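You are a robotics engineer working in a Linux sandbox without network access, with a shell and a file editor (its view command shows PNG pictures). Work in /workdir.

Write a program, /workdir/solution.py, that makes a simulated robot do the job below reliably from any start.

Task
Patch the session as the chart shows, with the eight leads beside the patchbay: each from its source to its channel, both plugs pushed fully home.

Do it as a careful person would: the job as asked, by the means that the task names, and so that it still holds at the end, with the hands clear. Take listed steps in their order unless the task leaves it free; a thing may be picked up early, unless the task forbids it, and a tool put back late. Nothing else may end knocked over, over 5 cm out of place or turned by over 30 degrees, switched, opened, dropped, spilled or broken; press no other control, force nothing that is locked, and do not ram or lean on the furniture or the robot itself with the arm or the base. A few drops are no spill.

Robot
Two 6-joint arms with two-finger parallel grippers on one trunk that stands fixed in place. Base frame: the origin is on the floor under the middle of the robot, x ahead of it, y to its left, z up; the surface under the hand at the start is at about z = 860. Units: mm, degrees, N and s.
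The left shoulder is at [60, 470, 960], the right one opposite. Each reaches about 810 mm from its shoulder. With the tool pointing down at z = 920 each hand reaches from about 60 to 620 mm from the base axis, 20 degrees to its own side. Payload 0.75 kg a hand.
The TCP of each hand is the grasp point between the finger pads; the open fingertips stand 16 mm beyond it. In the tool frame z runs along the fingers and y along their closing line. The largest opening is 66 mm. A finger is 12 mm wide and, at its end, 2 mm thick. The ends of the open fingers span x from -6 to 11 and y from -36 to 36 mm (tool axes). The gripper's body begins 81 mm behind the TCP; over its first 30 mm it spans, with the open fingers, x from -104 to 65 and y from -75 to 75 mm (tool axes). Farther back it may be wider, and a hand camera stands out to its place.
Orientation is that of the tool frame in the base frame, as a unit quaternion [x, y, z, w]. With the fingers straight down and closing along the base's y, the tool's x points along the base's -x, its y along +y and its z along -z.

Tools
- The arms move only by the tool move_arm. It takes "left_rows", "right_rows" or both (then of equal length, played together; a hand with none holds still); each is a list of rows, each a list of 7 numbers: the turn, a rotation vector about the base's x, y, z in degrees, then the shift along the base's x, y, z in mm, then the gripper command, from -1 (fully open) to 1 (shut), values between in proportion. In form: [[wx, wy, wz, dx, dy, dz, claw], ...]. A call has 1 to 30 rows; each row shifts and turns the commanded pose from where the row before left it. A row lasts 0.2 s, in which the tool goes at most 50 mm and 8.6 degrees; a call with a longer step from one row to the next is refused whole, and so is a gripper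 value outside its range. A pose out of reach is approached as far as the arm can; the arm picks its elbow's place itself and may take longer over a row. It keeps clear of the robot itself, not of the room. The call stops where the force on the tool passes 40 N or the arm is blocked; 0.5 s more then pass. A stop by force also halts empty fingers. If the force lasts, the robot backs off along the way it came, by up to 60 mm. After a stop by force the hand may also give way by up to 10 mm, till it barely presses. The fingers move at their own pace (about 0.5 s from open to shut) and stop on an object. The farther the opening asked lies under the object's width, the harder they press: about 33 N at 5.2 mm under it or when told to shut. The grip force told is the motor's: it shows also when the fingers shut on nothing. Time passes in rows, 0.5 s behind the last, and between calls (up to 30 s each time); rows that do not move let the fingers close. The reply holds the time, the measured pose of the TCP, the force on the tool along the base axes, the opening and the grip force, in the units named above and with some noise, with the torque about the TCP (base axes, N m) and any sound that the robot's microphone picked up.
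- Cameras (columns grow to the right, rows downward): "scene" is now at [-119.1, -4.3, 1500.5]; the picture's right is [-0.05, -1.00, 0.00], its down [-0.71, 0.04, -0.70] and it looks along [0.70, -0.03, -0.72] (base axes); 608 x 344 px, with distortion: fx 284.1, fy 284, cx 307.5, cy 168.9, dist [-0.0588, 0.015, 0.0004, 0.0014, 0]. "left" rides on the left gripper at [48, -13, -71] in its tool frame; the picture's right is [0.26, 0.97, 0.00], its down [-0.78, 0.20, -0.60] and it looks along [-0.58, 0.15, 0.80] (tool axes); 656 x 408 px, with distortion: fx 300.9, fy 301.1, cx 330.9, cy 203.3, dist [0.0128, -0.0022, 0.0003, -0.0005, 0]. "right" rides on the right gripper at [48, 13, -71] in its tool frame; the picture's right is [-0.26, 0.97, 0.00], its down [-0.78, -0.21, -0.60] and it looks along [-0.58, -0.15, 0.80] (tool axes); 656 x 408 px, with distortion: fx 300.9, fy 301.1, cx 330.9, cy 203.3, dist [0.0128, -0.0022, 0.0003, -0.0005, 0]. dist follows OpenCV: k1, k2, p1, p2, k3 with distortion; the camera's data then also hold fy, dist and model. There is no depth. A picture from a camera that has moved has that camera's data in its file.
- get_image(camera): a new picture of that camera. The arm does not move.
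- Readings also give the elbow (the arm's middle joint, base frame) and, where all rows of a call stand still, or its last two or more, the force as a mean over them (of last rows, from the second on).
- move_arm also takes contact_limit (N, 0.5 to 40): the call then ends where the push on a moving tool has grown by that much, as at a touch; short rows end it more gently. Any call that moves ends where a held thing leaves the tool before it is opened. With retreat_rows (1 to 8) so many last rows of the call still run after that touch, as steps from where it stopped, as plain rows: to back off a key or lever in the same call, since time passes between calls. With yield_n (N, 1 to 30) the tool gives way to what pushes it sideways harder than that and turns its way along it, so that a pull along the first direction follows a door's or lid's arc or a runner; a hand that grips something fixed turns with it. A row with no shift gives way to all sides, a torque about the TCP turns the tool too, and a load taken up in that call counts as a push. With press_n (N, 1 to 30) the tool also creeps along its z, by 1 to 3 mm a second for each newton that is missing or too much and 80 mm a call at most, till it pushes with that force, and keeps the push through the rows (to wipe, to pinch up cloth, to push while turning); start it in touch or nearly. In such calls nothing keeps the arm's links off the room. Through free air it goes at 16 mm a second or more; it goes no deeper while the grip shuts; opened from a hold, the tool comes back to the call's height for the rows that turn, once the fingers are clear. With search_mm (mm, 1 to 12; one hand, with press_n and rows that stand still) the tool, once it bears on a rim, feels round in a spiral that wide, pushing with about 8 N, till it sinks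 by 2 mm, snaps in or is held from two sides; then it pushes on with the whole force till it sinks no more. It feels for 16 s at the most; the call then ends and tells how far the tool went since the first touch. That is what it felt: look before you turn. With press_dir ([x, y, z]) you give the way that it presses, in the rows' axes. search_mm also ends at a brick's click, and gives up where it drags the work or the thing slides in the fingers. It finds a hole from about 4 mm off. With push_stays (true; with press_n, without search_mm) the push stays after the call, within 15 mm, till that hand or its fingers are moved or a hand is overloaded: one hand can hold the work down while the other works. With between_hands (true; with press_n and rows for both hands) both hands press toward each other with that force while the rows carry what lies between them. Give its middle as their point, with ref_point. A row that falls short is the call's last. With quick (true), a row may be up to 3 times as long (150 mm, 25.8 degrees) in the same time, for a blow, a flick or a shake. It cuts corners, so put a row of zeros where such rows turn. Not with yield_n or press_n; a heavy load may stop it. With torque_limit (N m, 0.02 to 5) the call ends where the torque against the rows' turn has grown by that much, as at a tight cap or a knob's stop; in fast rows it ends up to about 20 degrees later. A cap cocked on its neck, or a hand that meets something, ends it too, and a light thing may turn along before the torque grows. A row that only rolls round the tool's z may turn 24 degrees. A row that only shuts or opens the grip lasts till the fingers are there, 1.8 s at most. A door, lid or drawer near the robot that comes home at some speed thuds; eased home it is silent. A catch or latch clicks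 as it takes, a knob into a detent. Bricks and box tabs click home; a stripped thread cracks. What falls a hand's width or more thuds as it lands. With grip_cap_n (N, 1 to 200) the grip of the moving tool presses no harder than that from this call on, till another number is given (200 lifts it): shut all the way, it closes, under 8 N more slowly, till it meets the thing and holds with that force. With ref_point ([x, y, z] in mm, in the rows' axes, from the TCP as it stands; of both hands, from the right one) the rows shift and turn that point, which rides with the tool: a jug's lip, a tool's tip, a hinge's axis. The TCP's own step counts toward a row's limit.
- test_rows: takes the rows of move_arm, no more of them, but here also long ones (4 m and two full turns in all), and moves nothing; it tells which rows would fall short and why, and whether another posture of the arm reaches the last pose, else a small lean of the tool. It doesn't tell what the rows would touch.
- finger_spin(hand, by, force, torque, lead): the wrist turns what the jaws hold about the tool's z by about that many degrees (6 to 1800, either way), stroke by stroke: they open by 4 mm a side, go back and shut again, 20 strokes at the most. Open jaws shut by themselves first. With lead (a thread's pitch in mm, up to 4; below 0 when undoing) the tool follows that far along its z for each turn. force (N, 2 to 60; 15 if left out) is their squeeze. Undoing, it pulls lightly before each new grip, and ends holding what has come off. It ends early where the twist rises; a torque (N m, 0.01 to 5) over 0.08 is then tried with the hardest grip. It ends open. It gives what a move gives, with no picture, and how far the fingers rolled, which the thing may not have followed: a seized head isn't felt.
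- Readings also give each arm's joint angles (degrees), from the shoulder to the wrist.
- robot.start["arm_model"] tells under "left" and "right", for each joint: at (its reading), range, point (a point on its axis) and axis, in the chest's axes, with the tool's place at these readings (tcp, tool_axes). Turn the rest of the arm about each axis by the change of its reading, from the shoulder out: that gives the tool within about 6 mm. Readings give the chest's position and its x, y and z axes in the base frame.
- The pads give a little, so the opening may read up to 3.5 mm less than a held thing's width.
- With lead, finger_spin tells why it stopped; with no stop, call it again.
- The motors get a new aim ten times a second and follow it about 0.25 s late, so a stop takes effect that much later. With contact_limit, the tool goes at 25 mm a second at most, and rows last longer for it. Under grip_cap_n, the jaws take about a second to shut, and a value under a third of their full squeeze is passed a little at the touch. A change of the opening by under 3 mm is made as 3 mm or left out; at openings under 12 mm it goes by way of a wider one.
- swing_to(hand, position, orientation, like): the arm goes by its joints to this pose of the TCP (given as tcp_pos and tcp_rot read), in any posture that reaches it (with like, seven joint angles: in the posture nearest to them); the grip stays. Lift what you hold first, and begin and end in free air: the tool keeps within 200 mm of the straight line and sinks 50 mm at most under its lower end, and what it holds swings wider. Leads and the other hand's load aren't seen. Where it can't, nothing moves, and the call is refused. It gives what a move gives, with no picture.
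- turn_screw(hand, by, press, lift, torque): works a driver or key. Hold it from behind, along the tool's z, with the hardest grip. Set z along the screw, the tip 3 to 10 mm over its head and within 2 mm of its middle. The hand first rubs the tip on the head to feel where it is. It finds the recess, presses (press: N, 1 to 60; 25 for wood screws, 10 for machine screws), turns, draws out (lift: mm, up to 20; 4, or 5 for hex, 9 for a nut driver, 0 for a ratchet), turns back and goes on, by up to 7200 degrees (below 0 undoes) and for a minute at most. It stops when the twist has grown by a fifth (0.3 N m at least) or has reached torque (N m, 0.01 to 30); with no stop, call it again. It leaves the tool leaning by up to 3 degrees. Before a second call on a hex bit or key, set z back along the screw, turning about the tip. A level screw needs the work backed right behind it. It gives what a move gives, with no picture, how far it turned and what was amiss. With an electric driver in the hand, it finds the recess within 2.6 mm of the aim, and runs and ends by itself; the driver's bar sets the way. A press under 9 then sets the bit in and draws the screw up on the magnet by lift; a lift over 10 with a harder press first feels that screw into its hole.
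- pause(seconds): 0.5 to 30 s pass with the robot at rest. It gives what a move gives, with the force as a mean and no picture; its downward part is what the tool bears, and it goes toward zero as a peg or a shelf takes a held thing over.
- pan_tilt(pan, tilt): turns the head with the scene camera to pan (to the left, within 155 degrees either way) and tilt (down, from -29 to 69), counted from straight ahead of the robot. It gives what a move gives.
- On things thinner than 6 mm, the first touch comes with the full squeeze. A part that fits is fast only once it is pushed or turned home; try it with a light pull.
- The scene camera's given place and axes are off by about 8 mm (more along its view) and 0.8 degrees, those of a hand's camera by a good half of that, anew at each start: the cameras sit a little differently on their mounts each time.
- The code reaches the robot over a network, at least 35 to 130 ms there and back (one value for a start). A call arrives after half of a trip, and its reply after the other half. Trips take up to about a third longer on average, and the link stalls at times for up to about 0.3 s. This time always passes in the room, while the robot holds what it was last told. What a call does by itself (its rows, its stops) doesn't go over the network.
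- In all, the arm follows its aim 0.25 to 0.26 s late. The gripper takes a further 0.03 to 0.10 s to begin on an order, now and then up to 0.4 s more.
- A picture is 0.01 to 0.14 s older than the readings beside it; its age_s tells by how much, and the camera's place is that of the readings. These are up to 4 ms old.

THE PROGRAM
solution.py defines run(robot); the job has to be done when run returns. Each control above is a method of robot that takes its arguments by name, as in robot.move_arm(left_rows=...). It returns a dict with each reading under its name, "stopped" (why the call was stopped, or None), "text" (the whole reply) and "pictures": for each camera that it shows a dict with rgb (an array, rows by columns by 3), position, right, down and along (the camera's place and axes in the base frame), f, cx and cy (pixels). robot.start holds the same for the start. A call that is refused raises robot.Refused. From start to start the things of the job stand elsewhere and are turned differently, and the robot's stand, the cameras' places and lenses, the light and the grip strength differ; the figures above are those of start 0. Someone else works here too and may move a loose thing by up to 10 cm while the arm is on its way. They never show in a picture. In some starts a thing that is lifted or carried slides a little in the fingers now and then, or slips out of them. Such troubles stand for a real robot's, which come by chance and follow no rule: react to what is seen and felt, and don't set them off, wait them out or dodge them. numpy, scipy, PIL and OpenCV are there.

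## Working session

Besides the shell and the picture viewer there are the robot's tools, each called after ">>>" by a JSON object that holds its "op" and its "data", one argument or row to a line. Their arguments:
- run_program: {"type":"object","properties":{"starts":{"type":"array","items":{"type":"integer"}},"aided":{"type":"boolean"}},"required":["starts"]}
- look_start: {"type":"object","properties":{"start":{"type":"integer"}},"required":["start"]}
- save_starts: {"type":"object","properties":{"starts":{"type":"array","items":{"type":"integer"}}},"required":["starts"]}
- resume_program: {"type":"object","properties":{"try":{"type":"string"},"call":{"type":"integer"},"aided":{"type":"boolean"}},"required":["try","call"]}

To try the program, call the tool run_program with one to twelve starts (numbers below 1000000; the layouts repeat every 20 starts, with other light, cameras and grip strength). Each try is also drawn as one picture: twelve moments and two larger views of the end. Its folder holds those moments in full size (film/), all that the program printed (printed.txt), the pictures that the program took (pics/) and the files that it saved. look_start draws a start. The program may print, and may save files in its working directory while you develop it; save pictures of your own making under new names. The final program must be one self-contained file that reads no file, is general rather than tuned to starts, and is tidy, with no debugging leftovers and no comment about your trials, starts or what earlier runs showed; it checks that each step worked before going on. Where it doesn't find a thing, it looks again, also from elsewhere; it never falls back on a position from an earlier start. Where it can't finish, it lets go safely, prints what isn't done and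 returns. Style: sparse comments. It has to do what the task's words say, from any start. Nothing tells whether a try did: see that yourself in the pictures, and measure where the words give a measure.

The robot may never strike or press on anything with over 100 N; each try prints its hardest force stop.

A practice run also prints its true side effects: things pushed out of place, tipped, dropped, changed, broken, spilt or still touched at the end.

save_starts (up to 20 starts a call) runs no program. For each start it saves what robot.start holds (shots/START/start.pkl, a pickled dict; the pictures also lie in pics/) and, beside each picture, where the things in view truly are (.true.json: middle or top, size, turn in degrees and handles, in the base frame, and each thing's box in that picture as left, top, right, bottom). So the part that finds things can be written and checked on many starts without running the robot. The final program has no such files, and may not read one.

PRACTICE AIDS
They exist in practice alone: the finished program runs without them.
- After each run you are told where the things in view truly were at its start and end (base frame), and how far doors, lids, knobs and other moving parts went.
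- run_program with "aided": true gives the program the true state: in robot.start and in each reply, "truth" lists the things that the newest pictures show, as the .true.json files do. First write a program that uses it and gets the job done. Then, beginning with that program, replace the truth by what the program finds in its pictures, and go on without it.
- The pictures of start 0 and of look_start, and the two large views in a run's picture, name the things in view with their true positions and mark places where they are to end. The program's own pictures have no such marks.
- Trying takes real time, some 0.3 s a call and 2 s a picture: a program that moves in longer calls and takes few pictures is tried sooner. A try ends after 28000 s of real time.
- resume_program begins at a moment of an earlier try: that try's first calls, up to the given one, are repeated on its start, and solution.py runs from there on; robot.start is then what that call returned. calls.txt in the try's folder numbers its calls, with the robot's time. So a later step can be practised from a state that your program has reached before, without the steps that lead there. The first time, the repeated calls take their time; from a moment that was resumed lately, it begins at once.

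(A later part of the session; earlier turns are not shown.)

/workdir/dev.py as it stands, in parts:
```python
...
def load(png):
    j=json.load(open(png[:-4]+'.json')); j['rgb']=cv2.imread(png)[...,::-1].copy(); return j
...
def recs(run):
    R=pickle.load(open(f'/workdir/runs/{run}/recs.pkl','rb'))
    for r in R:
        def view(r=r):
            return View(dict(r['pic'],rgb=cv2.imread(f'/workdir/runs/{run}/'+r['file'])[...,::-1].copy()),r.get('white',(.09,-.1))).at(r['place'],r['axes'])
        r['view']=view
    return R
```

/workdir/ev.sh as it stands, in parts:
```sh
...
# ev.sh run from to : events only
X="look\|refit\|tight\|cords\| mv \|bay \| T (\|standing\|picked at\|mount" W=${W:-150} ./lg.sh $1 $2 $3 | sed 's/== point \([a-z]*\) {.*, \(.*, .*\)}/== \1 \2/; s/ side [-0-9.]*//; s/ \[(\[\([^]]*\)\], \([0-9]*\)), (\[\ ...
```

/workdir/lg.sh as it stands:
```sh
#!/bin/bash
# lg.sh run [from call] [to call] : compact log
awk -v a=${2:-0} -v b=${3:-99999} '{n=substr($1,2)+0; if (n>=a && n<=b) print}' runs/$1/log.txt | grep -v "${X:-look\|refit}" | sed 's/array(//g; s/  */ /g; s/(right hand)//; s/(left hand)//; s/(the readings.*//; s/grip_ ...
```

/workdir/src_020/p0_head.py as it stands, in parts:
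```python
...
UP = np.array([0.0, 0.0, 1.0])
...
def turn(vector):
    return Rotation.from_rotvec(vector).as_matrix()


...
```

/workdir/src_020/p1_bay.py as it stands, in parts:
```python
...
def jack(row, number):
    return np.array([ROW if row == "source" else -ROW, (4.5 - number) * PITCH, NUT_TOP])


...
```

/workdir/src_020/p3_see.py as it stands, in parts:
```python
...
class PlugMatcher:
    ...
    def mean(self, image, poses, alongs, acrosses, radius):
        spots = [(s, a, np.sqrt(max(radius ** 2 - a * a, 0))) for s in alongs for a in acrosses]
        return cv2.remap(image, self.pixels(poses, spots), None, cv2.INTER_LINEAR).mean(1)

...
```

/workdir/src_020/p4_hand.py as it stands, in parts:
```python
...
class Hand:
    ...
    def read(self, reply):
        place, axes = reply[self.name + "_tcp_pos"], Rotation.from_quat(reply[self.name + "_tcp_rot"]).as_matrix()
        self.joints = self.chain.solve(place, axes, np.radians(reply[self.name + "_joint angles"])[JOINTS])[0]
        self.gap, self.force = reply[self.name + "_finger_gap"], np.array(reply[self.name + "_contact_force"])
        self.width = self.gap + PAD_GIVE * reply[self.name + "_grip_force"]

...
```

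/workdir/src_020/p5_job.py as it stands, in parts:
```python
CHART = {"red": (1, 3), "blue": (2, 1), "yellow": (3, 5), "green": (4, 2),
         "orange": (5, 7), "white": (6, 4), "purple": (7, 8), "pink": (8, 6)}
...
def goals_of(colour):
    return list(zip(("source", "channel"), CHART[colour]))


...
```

View /workdir/v/a.png

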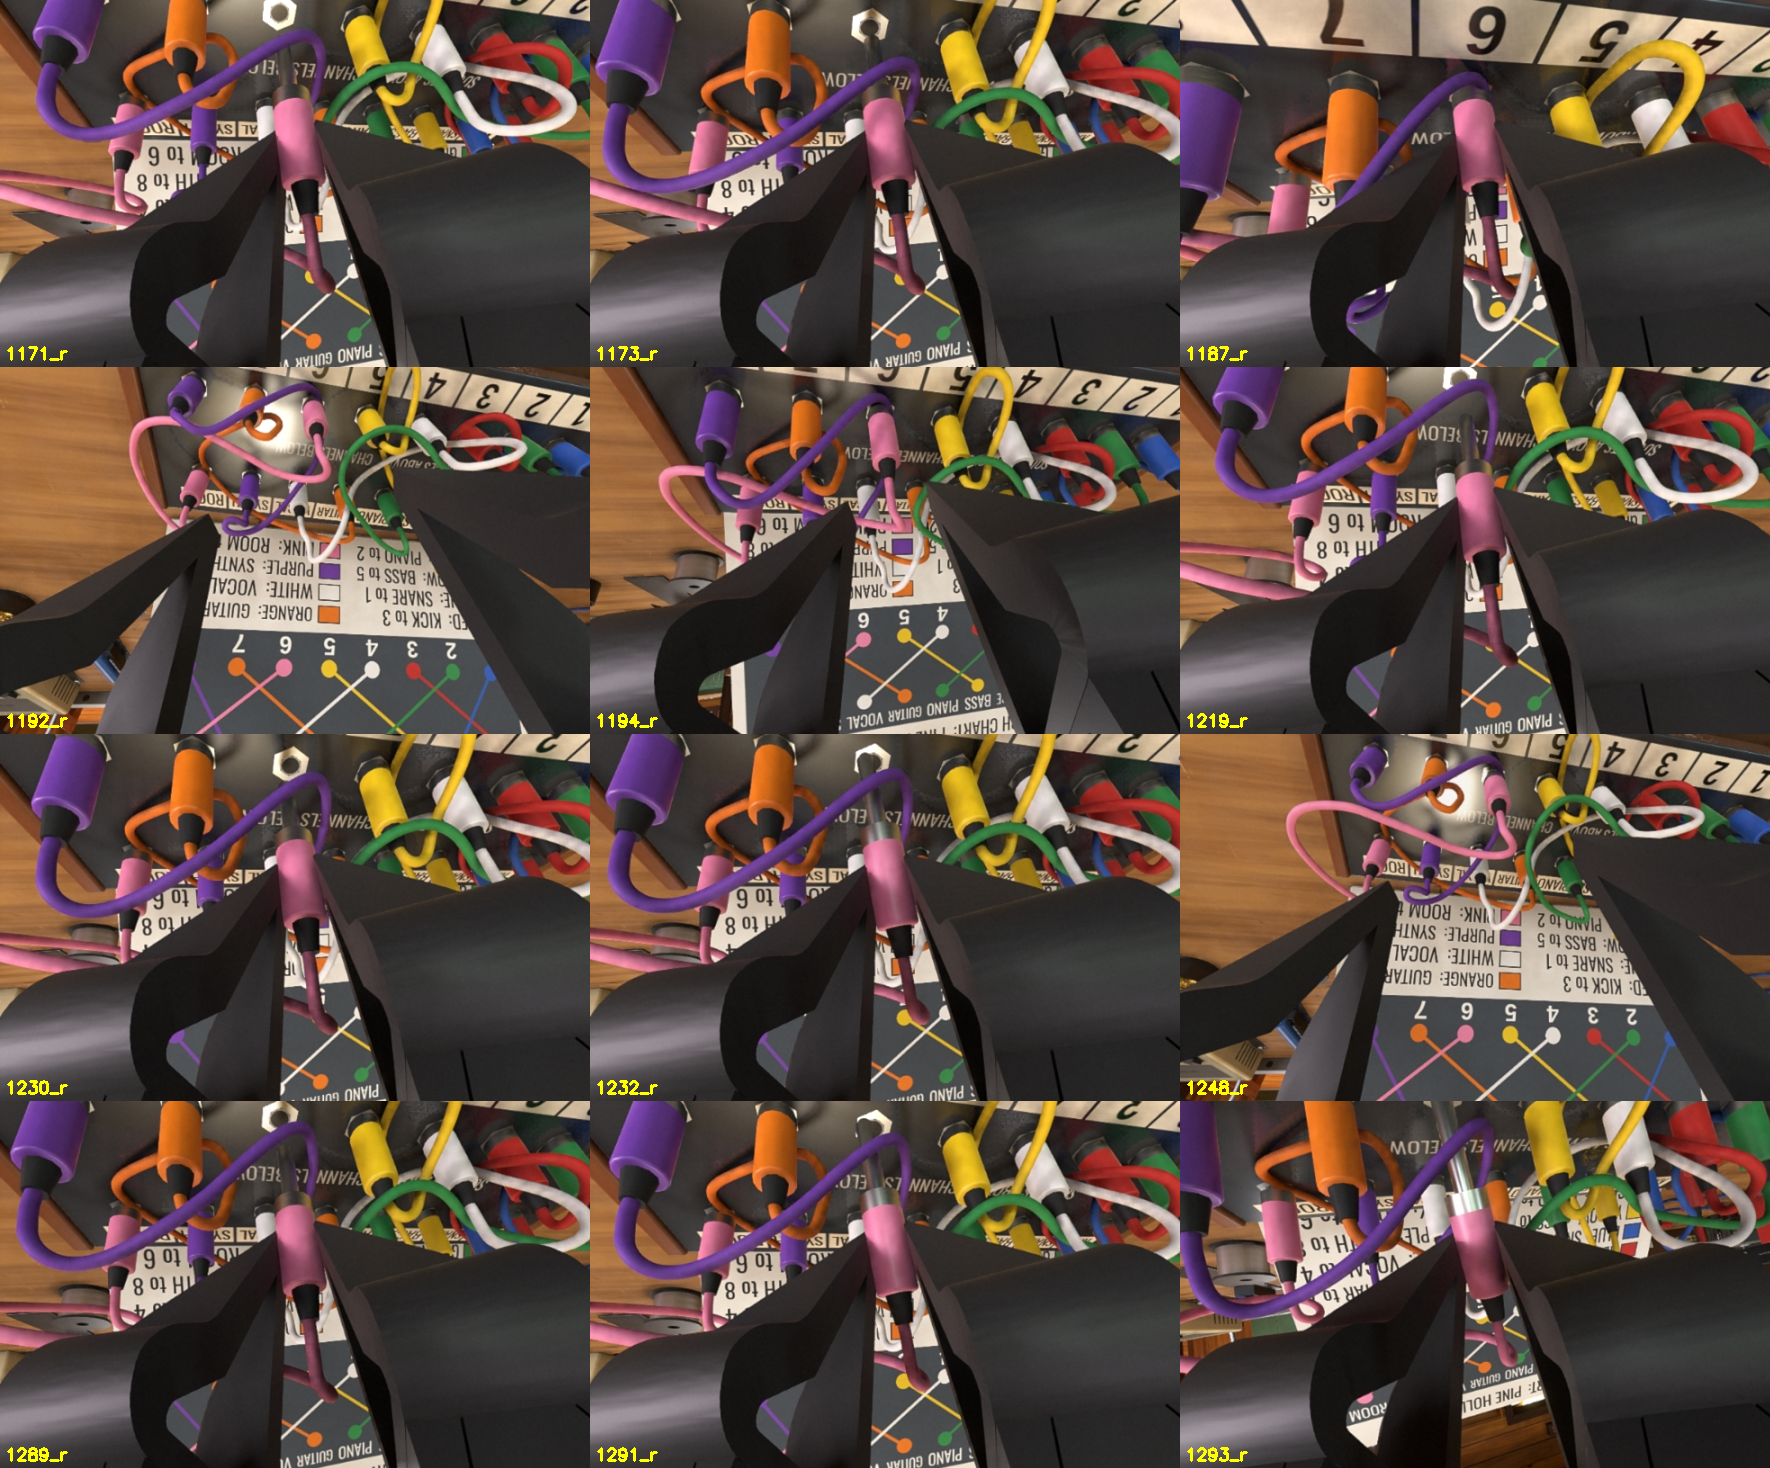

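```bash
cd /workdir && python3 -c "import mujoco" 2>&1 | tail -1; which gcc g++ cc clang; python3 -c "import numba" 2>&1 | tail -1; for s in 24 36 38 39; do echo "== $s"; grep -h "pop\|snap" runs/020_start$s/log.txt | grep " mv " | awk '{printf "%s:%s%s ", $1, $(NF-1)~/[a-z]/?$(NF-1):"", $NF}' | tr -d '['; echo; python3 - <<E
import re
L=open('runs/020_start$s/log.txt').read().splitlines(); key=None; out=[]
for l in L:
    m=re.search(r"T \('(\w)\w+', (\d)\)",l)
    if m: key=m[1]+m[2]
    if 'cords [' in l:
        c=eval(l[l.index('cords [')+6:]); b=max(c)
        if b[0]>0.3: out.append(f"{l.split()[0][1:]}:{key}{b}")
print(' '.join(out).replace(', ',','))
E
done
```

```text
ModuleNotFoundError: No module named 'numba'
== 24
164:snap 176:snap 269:snap 281:snap 320:snap 382:snap 760:onesnap 774:snap 888:snap 945:snap 984:snap 1106:snap 1249:snap 1264:snap 1310:snap 1365:snap 
205:s1(0.46,10,11.0) 207:s1(0.43,10,11.0) 414:s3(0.97,-80,3.5) 416:s3(0.94,-80,9.0) 468:c5(0.96,-170,0.5) 470:c5(0.69,-160,0.5) 922:s7(1.0,0,6.5) 924:s7(0.97,0,7.5) 976:s6(0.69,-130,11.0) 1096:c4(0.98,-50,10.5) 1098:c4(0.97,-50,11.0) 1186:s4(1.0,130,11.0) 1189:s4(1.0,130,9.5) 1227:c2(0.44,130,11.0) 1299:s8(1.0,130,11.0) 1301:s8(1.0,130,9.0) 1355:c6(0.41,-20,3.5)
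== 36
197:snap 209:snap 246:snap 298:snap 342:snap 405:snap 442:snap 510:onesnap 523:pop 567:snap 726:snap 738:snap 774:snap 828:snap 872:snap 940:snap 985:snap 1034:snap 
484:c5(0.87,10,0.5) 486:c5(0.83,10,1.0) 539:c5(0.9,20,3.0) 541:c5(0.53,20,3.0) 816:c4(0.92,-50,11.0) 818:c4(0.68,-50,11.0) 861:s4(0.98,-40,3.0) 863:s4(0.98,-40,3.5)
== 38
54:snap 157:snap 363:snap 375:snap 415:snap 506:snap 728:snap 740:snap 869:snap 882:snap 919:snap 972:snap 1017:snap 1083:snap 1200:snap 1213:pop 1260:onesnap 1273:pop 
615:s7(0.79,50,8.0) 617:s7(0.48,60,11.0) 851:s2(0.96,-50,9.0) 913:s6(0.32,-150,5.5) 962:c4(0.99,-80,9.0) 1005:s4(1.0,120,2.5) 1007:s4(1.0,120,0.0) 1064:c2(0.83,30,1.5) 1067:c2(0.78,10,5.5) 1115:s8(0.92,110,2.5) 1117:s8(0.95,110,3.5) 1230:c6(0.72,40,8.5) 1232:c6(0.71,30,7.0) 1289:c6(0.82,30,5.0) 1291:c6(0.65,30,6.0)
== 39
58:snap 102:snap 266:snap 280:snap 323:snap 411:snap 599:snap 611:snap 744:snap 761:snap 801:snap 857:snap 913:snap 996:snap 1052:snap 1128:onesnap 
722:s2(1.0,80,11.0) 791:s6(0.85,120,2.5) 793:s6(0.88,120,5.0) 843:c4(0.44,-150,10.5) 961:c2(0.57,40,8.5) 1092:c6(0.48,-180,9.5)which: no gcc in (/usr/local/sbin:/usr/local/bin:/usr/sbin:/usr/bin:/sbin:/bin)
which: no g++ in (/usr/local/sbin:/usr/local/bin:/usr/sbin:/usr/bin:/sbin:/bin)
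which: no cc in (/usr/local/sbin:/usr/local/bin:/usr/sbin:/usr/bin:/sbin:/bin)
which: no clang in (/usr/local/sbin:/usr/local/bin:/usr/sbin:/usr/bin:/sbin:/bin)
```

```bash
cd /workdir && cat > t55.py <<'E'
from dev import *
# loop of each lead just after it was finished (truth: middle of lead relative to chord), and yaw drift of latched plugs
for run in ['020_start24','020_start36','020_start38','020_start39']:
    R=pickle.load(open(f'runs/{run}/recs.pkl','rb')); L=open(f'runs/{run}/log.txt').read().splitlines()
    cks=sorted(glob.glob(f'runs/{run}/ck_*.pkl')); out=[]; seen=set()
    for ck in cks:
        n,st=pickle.load(open(ck,'rb'))
        for c in CHART:
            if c not in seen and all(st['seated'].get(k)==c and not st['proud'][k] for k in goals_of(c)):
                seen.add(c); s=st['hands'][1]['state']; o,F=s[:3],turn(UP*s[3])
                for r in R:
                    if int(r['file'][3:7])>n:
                        t=[t for t in r['truth'] or [] if t['name']==c+' patch lead']
                        if t:
                            t=t[0]; mid=np.mean([jack(*k) for k in goals_of(c)],0)
                            print(run[-2:],n,c,'centre',(F.T@(np.array(t['centre'])-o)-mid).round(),'top',t['top_z']-910,[(F.T@(np.array(p)-o)).round().astype(int).tolist() for p in t['corners']]); break
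    Y={}
    for r in R:
        for t in r['truth'] or []:
            if 'patch plug' in t['name'] and t['centre'][2]<917.5 and t['centre'][2]>914 and t['tilt']<3:
                Y.setdefault((t['name'][:2],round(t['centre'][0]/40)),[]).append(t['yaw'])
    print({k:(v[0],v[len(v)//2],v[-1]) for k,v in Y.items() if len(v)>20})
E
python3 t55.py 2>&1 | cut -c1-330
```

```text
24 180 blue centre [-33.  18.  39.] top 67.0 [[-80, 141, 21], [35, 101, 51], [35, 101, 51], [-67, 165, 59]]
24 285 red centre [ 21. -16.  51.] top 66.0 [[34, 140, 56], [-21, 43, 53], [41, 50, 68], [34, 140, 51]]
24 386 orange centre [ 7. 32. 38.] top 63.0 [[-19, -93, 51], [-17, -94, 60], [51, -10, 57], [1, 22, 14]]
24 778 yellow centre [ -8. -16.  48.] top 75.0 [[-52, -35, 60], [-52, -35, 60], [41, 48, 74], [30, 61, 47]]
24 949 purple centre [19. 10. 35.] top 63.0 [[-21, -143, 63], [-11, -147, 54], [46, -88, 13], [10, -67, 8]]
24 1110 white centre [-7. 28. 47.] top 79.0 [[-53, 50, 61], [35, -48, 42], [43, -39, 71], [-52, 51, 51]]
24 1268 green centre [ 3. 22. 45.] top 69.0 [[-36, 101, 43], [36, 27, 55], [47, 32, 65], [-17, 114, 15]]
{('bl', 8): (115.0, 114.0, 118.0), ('re', 7): (-171.0, -173.0, -171.0), ('re', 9): (43.0, 43.0, 43.0), ('or', 8): (-14.0, -18.0, -16.0), ('or', 7): (178.0, 178.0, 177.0), ('re', 8): (43.0, 41.0, 44.0), ('or', 6): (176.0, 177.0, 179.0), ('ye', 7): (82.0, 82.0, 82.0), ('ye', 8): (-5.0, -6.0, -5.0), ('bl', 7): (101.0, 100.0, 100.0)
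36 213 blue centre [-3. 37. 34.] top 59.0 [[-51, 138, 51], [18, 93, 42], [45, 161, 30], [-18, 187, 28]]
36 302 red centre [-28. -34.  36.] top 69.0 [[-64, 14, 38], [-63, 13, 33], [16, 132, 47], [16, 132, 47]]
36 409 orange centre [-13.  27.  33.] top 63.0 [[-42, -98, 47], [-39, -99, 56], [30, -15, 55], [-19, 18, 10]]
36 571 yellow centre [-23. -24.  47.] top 77.0 [[-60, -47, 63], [-59, -47, 59], [24, 41, 68], [18, 54, 42]]
36 832 white centre [-22.  15.  49.] top 80.0 [[-57, 42, 66], [18, -59, 42], [24, -56, 74], [-57, 43, 61]]
36 944 green centre [-10. -41.  46.] top 62.0 [[-43, 93, 47], [-10, -36, 51], [35, 1, 51], [-43, 93, 47]]
{('bl', 10): (122.0, 117.0, 115.0), ('bl', 8): (24.0, 31.0, 35.0), ('re', 10): (-11.0, -16.0, -17.0), ('re', 8): (-119.0, -116.0, -117.0), ('or', 10): (34.0, 36.0, 37.0), ('or', 8): (139.0, 142.0, 143.0), ('ye', 10): (-6.0, -4.0, -4.0), ('gr', 10): (50.0, 49.0, 49.0), ('gr', 8): (-132.0, -131.0, -131.0)}
38 161 red centre [ -6. -18.  39.] top 76.0 [[-48, 39, 77], [-42, 30, 62], [41, 113, 35], [26, 135, 54]]
38 379 orange centre [ 7. -7. 44.] top 69.0 [[-36, -93, 44], [32, -97, 39], [25, -17, 49], [-28, -49, 48]]
38 510 yellow centre [-9. -6. 42.] top 74.0 [[-66, -3, 34], [-35, -17, 44], [42, 52, 70], [24, 58, 44]]
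38 886 blue centre [-14.   3.  35.] top 63.0 [[-35, 154, 53], [-35, 85, 16], [26, 94, 48], [29, 122, 53]]
38 976 white centre [-12.  18.  49.] top 80.0 [[-53, 45, 64], [25, -57, 43], [36, -48, 75], [-53, 46, 59]]
38 1087 green centre [-12. -41.  52.] top 63.0 [[-43, -10, 41], [-21, -40, 52], [38, 17, 58], [-34, 96, 48]]
{('re', 8): (-4.0, 3.0, 7.0), ('re', 7): (58.0, 60.0, 59.0), ('or', 8): (-114.0, -114.0, -115.0), ('or', 7): (5.0, 4.0, 4.0), ('ye', 8): (-21.0, -20.0, -21.0), ('ye', 7): (53.0, 52.0, 49.0), ('bl', 8): (53.0, 53.0, 52.0), ('bl', 7): (82.0, 81.0, 80.0), ('gr', 8): (45.0, 44.0, 42.0), ('gr', 7): (-179.0, -179.0, 180.0)}
39 106 red centre [ 23. -35.  54.] top 73.0 [[-29, 60, 53], [-23, 46, 72], [51, 17, 49], [32, 135, 48]]
39 284 orange centre [ -1. -36.  33.] top 58.0 [[-34, -125, 52], [-2, -140, 36], [37, -29, 44], [33, -18, 49]]
39 415 yellow centre [-4. 24. 73.] top 93.0 [[-35, -25, 67], [-33, -30, 68], [49, 61, 57], [1, 90, 89]]
39 615 purple centre [14. 44. 43.] top 59.0 [[-25, -137, 48], [43, -95, 59], [48, -28, 47], [8, -20, 41]]
39 765 blue centre [-11.  -4.  56.] top 76.0 [[-24, 138, 68], [-49, 90, 52], [38, 96, 66], [35, 113, 68]]
39 877 white centre [-8. 25. 50.] top 79.0 [[-47, 47, 62], [33, -57, 43], [41, -40, 71], [-47, 48, 57]]
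39 1000 green centre [-14. -32.  49.] top 62.0 [[-59, 15, 36], [-24, -21, 53], [45, 18, 57], [-26, 95, 48]]
{('re', 10): (-10.0, -14.0, -16.0), ('re', 8): (-85.0, -86.0, -87.0), ('or', 10): (-52.0, -52.0, -53.0), ('or', 8): (116.0, 113.0, 112.0), ('ye', 10): (-24.0, -21.0, -19.0), ('ye', 8): (118.0, 116.0, 116.0), ('bl', 10): (-177.0, -174.0, -174.0), ('bl', 8): (-50.0, -50.0, -50.0), ('wh', 8): (-87.0, -88.0, -88.0), ('gr', 10): (44.
```

```bash
cd /workdir && python3 -c "import mujoco; print(mujoco.__version__)"; nproc
```

```text
3.10.0
2
```

```bash
cd /workdir && f() { X="look\|refit\|bay \|cords\| T (" W=${W:-150} ./lg.sh $1 $2 $3 | sed 's/== point \([a-z]*\) {.*, \(.*, .*\)}/== \1 \2/; s/ side [-0-9.]*//'; }; echo "--36"; f 020_start36 24 42; echo "--38"; f 020_start38 60 84; echo "--38b"; f 020_start38 203 218
```

```text
--36
[24 42] plugs blue [([ 126., -252., -43.]), -172, 0, 0.56), ([ 120., -217., -43.]), -172, 0, 0.56)]
[24 42] grasp 24.27 6.17 22 [100. 22.3]
[24 42] tight [18. 13. 4. 1. -4. -6. -9.]
[25 44] mv r 6 [ 472.5 -218.5 889. ] F [-6.5 -3.4 2.7] gap 22.5 0.1 
[26 45] mv r 1 [ 479.7 -211. 881.8] F [-9.7 -5.1 0.4] gap 22.5 0.1 
[27 46] mv r 1 [ 480.9 -209.5 882.3] F [-8.8 -4.1 0.7] gap 12.0 33.0 
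[27 46] picked at [ 7.4 -3. 14.2]
[28 47] mv r 3 [ 480. -216.8 946. ] F [-0.6 0.2 -6.7] gap 12.0 32.9 
[29 47] held [ 6.6 -0.1 19.1] angle 94.44 q 0.52 tip [ 70.8 -216.4 16.5] [([105, -216, 22], 90), ([112, -249, -43], 90)]
[29 47] == point blue {}
[29 47] route [((C, 6), (S, 2)), ((C, 2), (C, 1))]
[29 47] pivot 1.22 1 0 [ 24.9 -168.4 -33.5] 20.0
[30 50] mv r 7 [ 440. -220.1 964.9] F [-10.5 -7.4 -2.8] gap 12.0 32.8 
[31 52] mv r 6 [ 406.2 -216. 973.4] F [-8.8 -9.7 -3.6] gap 12.0 33.2 
[32 53] mv r 5 [ 383. -214.4 957.2] F [1. 0.8 4. ] gap 12.0 32.8 
[33 54] mv r 2 [ 382.9 -213.1 920.9] F [2.1 1.6 2.8] gap 11.8 32.8 
[34 56] mv r 11 {cap: 10} [ 380.5 -196.4 926.2] F [ -8.7 -11.3 -0.3] gap 0.0 25.9 stopped in row 5 : the held thing left the tool; the commanded pose 
[34 56] TROUBLE the arm was stopped
[35 57] mv r 1 {cap: 200} [ 382.2 -196.8 926.3] F [-4. -5.2 1.2] gap 26.0 0.1 
[36 58] mv r 3 [ 381.9 -178.5 993.9] F [-1. 0.2 -4.8] gap 26.0 0.0 
[37 58] == point blue {}
[38 62] mv r 14 [ 446.6 -242. 1016.7] F [11.4 7.6 3.6] gap 66.0 0.1 
[39 62] plugs blue [([ 72., -268., -43.]), 65, 0, 0.54)]
[39 62] grasp 6.61 16.0 30 [81. 9.]
[40 67] mv r 18 [ 425.1 -255.9 936.5] F [0.7 2.1 3.8] gap 66.0 0.0 
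[41 67] plugs blue [([ 34., -233., -41.]), 109, -5, 0.62), ([ 72., -264., -41.]), 67, -5, 0.54)]
[41 67] grasp 5.65 16.34 30 [65. 19.8]
[42 69] mv r 8 [ 423.6 -267. 888.1] F [2.7 0. 4.1] gap 30.0 0.1 
--38
[60 88] plugs red [([ 37., 190., -43.]), 157, 0, 0.52)]
[60 88] grasp 24.59 7.39 22 [108. 26.7]
[61 91] mv l 7 [332.9 91.2 921.1] F [ 0. -0.8 3.7] gap 65.9 0.2 
[62 91] plugs red [([ 37., 190., -43.]), 156, 0, 0.57)]
[62 91] grasp 24.49 7.49 22 [108. 26.7]
[62 91] tight [26. 23. 21. 15. 6. 3. 0. -3.]
[63 93] mv l 7 [355.5 61.3 883.8] F [-5.8 7.3 1.5] gap 22.3 0.0 
[64 94] mv l 1 [357.4 57.7 880.3] F [-9. 15.8 10.5] gap 22.1 0.0 
[65 95] mv l 1 [357.9 57.1 879.8] F [-14.3 26.2 14.4] gap 21.8 0.1 
[66 96] mv l 1 [358.2 54.5 879. ] F [-10.1 17.8 13.6] gap 12.6 33.4 
[66 96] picked at [ 8.9 -0.1 17.3]
[67 97] mv l 2 [355.6 60.2 914.1] F [-1.9 1.4 0.1] gap 0.0 25.7 stopped in row 2 : the held thing left the tool; the commanded pose is now the measure
[67 97] TROUBLE the arm was stopped
[68 98] mv l 1 {cap: 200} [355.6 60.2 914.1] F [-1.7 1. -0.5] gap 26.0 0.0 
[69 100] mv l 3 [356.9 71.7 991.4] F [ 1.9 1. -4.7] gap 26.0 0.1 
[70 100] == point red {s1: re0}
[71 101] mv l 4 [ 328.2 79.9 1011.8] F [-6.1 10.2 -3.6] gap 65.9 0.0 
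[72 101] plugs red [([ 38., 191., -43.]), 154, 0, 0.53)]
[72 101] grasp 23.89 7.24 22 [108. 26.7]
[73 104] mv l 6 [335. 92.3 919.9] F [ 0.9 -0.2 4. ] gap 65.9 0.1 
[74 104] plugs red [([ 38., 192., -43.]), 153, 0, 0.55)]
[74 104] grasp 24.13 6.97 22 [108. 26.7]
[74 104] tight [27. 25. 22. 17. 8. 5. 2. -1.]
[75 106] mv l 7 [355.6 64. 885.3] F [-4.8 7.6 1.8] gap 22.3 0.1 
[76 107] mv l 2 [357.9 57.1 877.3] F [-9.8 15. 5.8] gap 22.3 0.0 
[77 108] mv l 1 [359.6 57.1 876.8] F [-4.2 8.5 7.8] gap 12.6 32.8 
[77 108] picked at [ 7. -2. 16.2]
[78 109] mv l 2 [362.7 68.2 908.8] F [ 7.9 -8. -13.1] gap 11.8 33.4 
[78 109] tug [ 4.8 -4. -8.2]
[79 110] mv l 2 [361.5 61.5 883.5] F [-1.9 5.6 13.8] gap 11.8 32.7 
[79 110] TROUBLE a cord is caught
[80 111] mv l 1 {cap: 200} [361.5 61.5 883.3] F [-2.8 6.8 13.8] gap 11.5 33.0 
[81 112] mv l 2 [361.4 66.8 896.1] F [-2.2 1.6 -4.5] gap 11.5 33.6 
[81 112] tug [ 1.6 -3.1 -3.9]
[82 113] mv l 2 [348.5 85.3 923.7] F [-6.7 9.7 -1.6] gap 11.5 32.8 
[83 114] mv l 2 [345.2 92.2 943.5] F [-8.1 11.1 -2.9] gap 11.5 33.2 
[84 115] mv l 1 [343.7 99.7 953.3] F [-7. 11. -3.3] gap 11.5 33.0 
--38b
[203 266] mv l 2 [302.4 82.1 889.3] F [ 1.5 -0.5 3.3] gap 30.4 0.0 
[204 267] mv l 1 [301.5 81.9 888.5] F [-0.9 2.2 3.1] gap 11.8 33.3 
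[204 267] picked at [5.2 0.3 6. ]
[205 268] mv l 2 [300.4 79.1 924.1] F [ 0.8 -1.3 -5.8] gap 11.8 33.1 
[206 268] mv l 1 [301.7 75.9 946.9] F [-1.4 -1.5 -5.5] gap 11.8 33.1 
[207 268] held [7.3 0.2 5. ] angle 56.32 q 0.49 tip [-20.8 252.4 13.2] [([-35, 98, 29], 1), ([-13, 224, 31], 60)]
[207 268] == orange c3: re0, c2: or18
[207 268] route [((C, 2), (S, 5)), ((C, 4), (C, 7))]
[207 268] pivot 1.43 1 0 [ 0.3 168.5 -33.7] 20.0
[208 270] mv l 4 [303.4 82.1 953. ] F [ 7.8 -12.1 1.1] gap 11.8 33.3 
[209 272] mv l 4 [302.5 88.7 953.6] F [ 6.7 -12.2 0.4] gap 11.8 33.3 
[210 273] mv l 4 [303.5 96.1 956.8] F [ 6.8 -12.2 0.3] gap 11.8 33.5 
[211 274] mv l 4 [300.6 100.1 960.9] F [ 6.1 -11.8 0.1] gap 11.8 33.1 
[212 276] mv l 4 [285.7 99. 956.6] F [ 2.4 -19.6 -4.8] gap 11.8 33.6 
[212 276] tug [-4.6 -7. -6.7]
[213 278] mv l 5 [301.9 100. 961.8] F [-6.1 9.8 -2.5] gap 11.8 33.0 
[213 278] TROUBLE a cord is caught
[214 278] mv l 1 {cap: 200} [301.9 100. 961.6] F [-7.2 9.3 -2.6] gap 11.8 33.4 
[215 280] mv l 4 [311.1 103.2 960.4] F [-7.1 10.6 -2.3] gap 11.8 33.3 
[216 281] mv l 4 [313.4 104.5 956.3] F [-6.7 10.3 -2.7] gap 11.8 33.3 
[217 282] mv l 4 [320.6 105.2 953.7] F [-7.5 9.7 -2.3] gap 11.8 32.5 
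[218 284] mv l 2 [322.8 107. 953.6] F [-7.2 9.1 -2. ] gap 11.8 32.8 
```

```bash
cd /workdir && f() { X="look\|refit\|bay \|cords\| T (" W=${W:-150} ./lg.sh $1 $2 $3 | sed 's/== point \([a-z]*\) {.*, \(.*, .*\)}/== \1 \2/; s/ side [-0-9.]*//'; }; echo "--24"; f 020_start24 1008 1026; echo "--39"; f 020_start39 1100 1133 | grep -v " mv .*[0-9] *$"; f 020_start39 1133 1202 | grep "green\|pink (C\|pushed\|closed\|TROU" 
```

```text
--24
[1008 1113] mv r 2 [ 292.7 -147.3 973.7] F [-0.7 0. -6.4] gap 11.7 33.2 
[1009 1113] held [ 5.5 -0.2 6.6] angle 28.16 q 0.52 tip [ 24.7 -182. 11.8] []
[1009 1113] route [((S, 6), (S, 6)), ((C, 4), (C, 4))]
[1009 1113] wound 177.94 -77.63 -139.94 swing -50.0
[1010 1114] mv r 2 [ 293.6 -146.7 1019.2] F [-0.7 -0.2 -5.9] gap 11.7 32.8 
[1011 1115] mv r 2 [ 290.3 -138.1 1041.8] F [-6.3 -9.5 -5.2] gap 11.7 33.1 
[1012 1116] mv r 2 [ 286.3 -120.2 1042.1] F [-5.9 -9.5 -5.2] gap 11.7 33.5 
[1013 1117] mv r 2 [ 281.2 -102. 1042.4] F [-3.1 -6.1 -3. ] gap 11.7 33.0 
[1014 1118] mv r 2 [ 277.2 -87. 1042. ] F [ -4.4 -11.2 -4.6] gap 11.7 32.9 
[1015 1119] mv r 2 [ 271.6 -67.5 1041.5] F [ -5.1 -11.5 -5.4] gap 11.7 32.5 
[1016 1120] mv r 2 [ 268.3 -49.8 1044.6] F [-3.5 -9.1 -3.3] gap 11.7 32.8 
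[1017 1121] mv r 2 [ 263.5 -33.3 1042.9] F [ -3. -11.8 -3.6] gap 11.7 33.5 
[1018 1122] mv r 2 [ 258.6 -15.3 1043.3] F [ -3.4 -12.5 -3.9] gap 11.7 33.1 
[1019 1123] mv r 2 [ 257.2 24.6 1047.7] F [ -2.6 -14.6 -5.1] gap 11.7 32.5 
[1020 1124] mv r 1 [ 261.1 55.7 1053.5] F [ -3.4 -16.3 -6.5] gap 11.7 33.2 
[1021 1125] mv r 1 [ 262. 88.6 1059.6] F [ -4.6 -20.3 -8.5] gap 11.7 33.7 
[1022 1126] mv r 1 [ 259.7 89.7 1011.3] F [ 4.4 25.3 3.6] gap 11.7 33.2 
[1022 1126] tug [ 0.4 4.8 -6. ]
[1023 1127] mv r 3 [ 259.2 59.2 1056.2] F [ 3.9 19.4 4.8] gap 11.7 32.9 
[1023 1127] TROUBLE a cord is caught
[1024 1128] mv r 1 {cap: 200} [ 259.2 57.4 1054.9] F [ 4.6 20.5 5.9] gap 11.7 33.2 
[1025 1128] mv r 1 [ 258.7 57.5 1027.1] F [ 2.7 18.9 2.9] gap 11.7 33.3 
[1026 1129] mv r 1 [ 262.6 29.6 1028.2] F [ 3.5 16. 2.6] gap 11.7 33.1 
--39
[1103 1167] tight [3. 3. 3. 2. 3. 3. 4.]
[1105 1169] standing pink (C, 6) [0.2 0.1 9.2] [-0.4 -0.1] q 0.45 None
[1105 1169] pushed [0.7 0.2 8.6] 16 22 False 10.34 [0. 0.]
[1105 1169] tight [4. 3. 3. 2. 3. 3. 4.]
[1107 1171] standing pink (C, 6) [-0.1 0.3 3.1] [ 0. -0.6] q 0.39 None
[1107 1171] pushed [0.8 0.6 2.2] 23 24 False 4.23 [0. 0.]
[1107 1171] tight [5. 4. 3. 4. 3. 4.]
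[1109 1173] standing pink (C, 6) [0.5 0.5 1.8] [-1.2 -0.8] q 0.43 None
[1109 1173] pushed [0.7 0.6 1.4] 30 32 False 2.93 [0. 0.]
[1112 1178] == point pink {s1: re0, c3: re0, c7: or0, s5: or0, s3: ye0, c5: ye0, s7: pu0, c8: pu0, c1: bl0, s2: bl0, s6: wh0, c4: wh0, s4: gr0, c2: gr
[1116 1180] standing pink (C, 6) [0.2 0.3 1.2] [-0.8 -0.3] q 0.42 None
[1119 1184] closed at [-0.8 -0.4 3.4] gap 6.4
[1119 1184] tight [5. 2. 1. 3. 2. 2.]
[1121 1185] standing pink (C, 6) [-0.6 0.3 3. ] [ 0.2 -0.3] q 0.34 None
[1121 1185] pushed [0.5 1.1 4.1] 16 21 False 4.14 [0. 0.]
[1121 1185] tight [4. 2. 1. 2. 1. 2.]
[1123 1187] standing pink (C, 6) [-0.6 0.4 3.2] [ 0.2 -0.3] q 0.37 None
[1123 1187] pushed [0.7 1.4 2.5] 23 30 False 4.25 [0. 0.]
[1123 1187] tight [4. 2. 1. 2. 1. 2.]
[1125 1189] standing pink (C, 6) [-0.3 0.4 2.8] [-0.3 -0.5] q 0.36 None
[1125 1189] pushed [0.8 1.3 2.3] 26 28 False 3.89 [0. 0.]
[1125 1189] tight [4. 2. 1. 2. 1. 2.]
[1127 1191] standing pink (C, 6) [-0.9 0.3 2.7] [ 0.6 -0.2] q 0.36 None
[1127 1191] pushed [0.9 1.4 1.4] 31 36 False 3.8 [0. 0.]
[1127 1191] tight [4. 2. 1. 2. 1. 2.]
[1128 1193] mv r 5 [ 316.5 -156. 963.8] F [-1.6 -0.7 2.6] gap 6.4 32.9 stopped in row 2 : the force on the tool passed its limit at 42 N 
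[1129 1193] standing pink (C, 6) [-0.4 0.5 0.7] [-0. -0.5] q 0.32 None
[1129 1193] pushed [0.3 1.4 0.4] 50 43 True 0 [0. 0.]
[1132 1196] == point pink {s1: re0, c3: re0, c7: or0, s5: or0, s3: ye0, c5: ye0, s7: pu0, c8: pu0, c1: bl0, s2: bl0, s6: wh0, c4: wh0, s4: gr0, c2: gr
[1135 1200] standing green (C, 2) [-1.4 0.2 6.1] [ 4.1 -0.4] q 0.3 ([335.0, -8.0, 916.0], 0)
[1135 1200] standing green (S, 4) [ 0.6 -0.1 9.4] [-0.5 1.8] q 0.0 ([389.0, -88.0, 916.0], 0)
[1139 1207] standing green (S, 4) [ 0.5 -0.2 -1. ] [-1.4 0.2] q 0.23 ([389.0, -88.0, 916.0], 0)
[1139 1207] standing pink (C, 6) [-0.5 -0.6 0.8] [0.5 0.2] q 0.0 None
[1141 1210] standing green (S, 4) [ 0.2 0.3 -0.8] [-0.2 0.3] q 0.35 ([389.0, -88.0, 916.0], 0)
[1141 1210] standing pink (C, 6) [-0.6 0.1 1.1] [ 1.5 -0.1] q 0.33 None
[1170 1266] standing green (C, 2) [ 0.8 -0.2 -2. ] [-2.4 0.5] q 0.35 ([335.0, -8.0, 916.0], 0)
[1171 1267] == point green {s1: re0, c3: re0, c7: or0, s5: or0, s3: ye0, c5: ye0, s7: pu0, c8: pu0, c1: bl0, s2: bl0, s6: wh0, c4: wh0, s4: gr0, c2: g
[1173 1269] standing green (C, 2) [-0.9 0.1 5.6] [ 3.1 -0.3] q 0.31 ([335.0, -8.0, 916.0], 0)
[1173 1269] standing green (S, 4) [-0. 0.5 0.6] [ 0.4 -0.3] q 0.0 ([389.0, -88.0, 916.0], 0)
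[1177 1276] standing green (S, 4) [-0.8 -0.1 0.6] [ 2.4 -0.2] q 0.29 ([389.0, -88.0, 916.0], 0)
[1177 1276] standing pink (C, 6) [-0.6 -0.9 -2.1] [0.8 1.9] q 0.1 None
[1179 1279] standing green (S, 4) [ 0.2 0.1 -0.6] [-0.1 -0.1] q 0.35 ([389.0, -88.0, 916.0], 0)
[1179 1279] standing pink (C, 6) [-0.6 0.1 1.1] [ 1.5 -0.4] q 0.34 None
[1186 1286] standing green (C, 2) [ 0. 0.3 -0.3] [0.6 0.4] q 0.41 ([335.0, -8.0, 916.0], 0)
[1187 1288] == point green {s1: re0, c3: re0, c7: or0, s5: or0, s3: ye0, c5: ye0, s7: pu0, c8: pu0, c1: bl0, s2: bl0, s6: wh0, c4: wh0, s4: gr0, c2: g
[1190 1293] standing green (C, 2) [-0.2 -0. 0.4] [ 1.6 -0.9] q 0.31 ([335.0, -8.0, 916.0], 0)
[1190 1293] standing green (S, 4) [ 0.1 -0.4 26.8] [0.4 1.7] q 0.0 ([389.0, -88.0, 916.0], 0)
[1194 1299] standing green (S, 4) [ 0. -0.6 -0. ] [-0.5 -1.6] q 0.29 ([389.0, -88.0, 916.0], 0)
[1194 1299] standing pink (C, 6) [1.2 1.5 9.4] [-1.5 -1.6] q 0.0 None
[1196 1302] standing green (S, 4) [ 0.1 0.3 -0.5] [0.1 0.2] q 0.34 ([389.0, -88.0, 916.0], 0)
[1196 1302] standing pink (C, 6) [-0.4 0.2 0.5] [ 1. -0.4] q 0.32 None
```

```bash
cd /workdir && ls && wc -l src/*.py && cat mk.py && cat e.py
```

```text
bays.pkl
col.pkl
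crop.py
d_tail.py
dev.py
e.py
e2.py
ed1.py
ed2.py
ed3.py
ev.sh
fin.py
geo.py
ins.pkl
kin.py
lg.sh
mg.py
mk.py
mock.py
mock2.py
mock3.py
mont.py
pics
reg.pkl
runs
sh.py
shots
sm.sh
solution.py
src
src_014
src_016
src_017
src_018
src_019
src_020
src_old
start0
sub.py
t1.py
t10.py
t11.py
t12.py
t13.py
t14.py
t15.py
t16.py
t17.py
t18.py
t19.py
t2.py
t20.py
t21.py
t22.py
t23.py
t24.py
t25.py
t26.py
t27.py
t28.py
t29.py
t3.py
t30.py
t31.py
t32.py
t33.py
t34.py
t35.py
t36.py
t37.py
t38.py
t39.py
t4.py
t40.py
t41.py
t42.py
t43.py
t44.py
t45.py
t46.py
t47.py
t48.py
t49.py
t5.py
t50.py
t51.py
t52.py
t53.py
t54.py
t55.py
t6.py
t7.py
t8.py
t9.py
tr.py
v
vw.sh
xlib.py
   92 src/p0_head.py
  124 src/p1_bay.py
   58 src/p2_kin.py
  257 src/p3_see.py
  293 src/p4_hand.py
  124 src/p5_job.py
  755 src/p6_job.py
 1703 total
import sys, glob
# mk.py [tail files]: with tails a development build, without the clean one
src=''.join(open(f).read() for f in sorted(glob.glob('/workdir/src/p*.py')))
if len(sys.argv)>1: src+=''.join('\n'+open(f).read() for f in ['/workdir/d_tail.py']+sys.argv[1:] if f!='dev')
else: src=''.join(l for l in src.splitlines(True) if '#DEV' not in l)
open('/workdir/solution.py','w').write(src); compile(src,'solution.py','exec')
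def exp(job):
    Dev.most=14; Dev.until=1700
    job.work()
    for hand in job.hands.values(): job.rest(hand)
    job.scene(); print([c for c in CHART if not job.done(c)], Dev.troubles)
def run(robot): dev_run(robot,exp)
```

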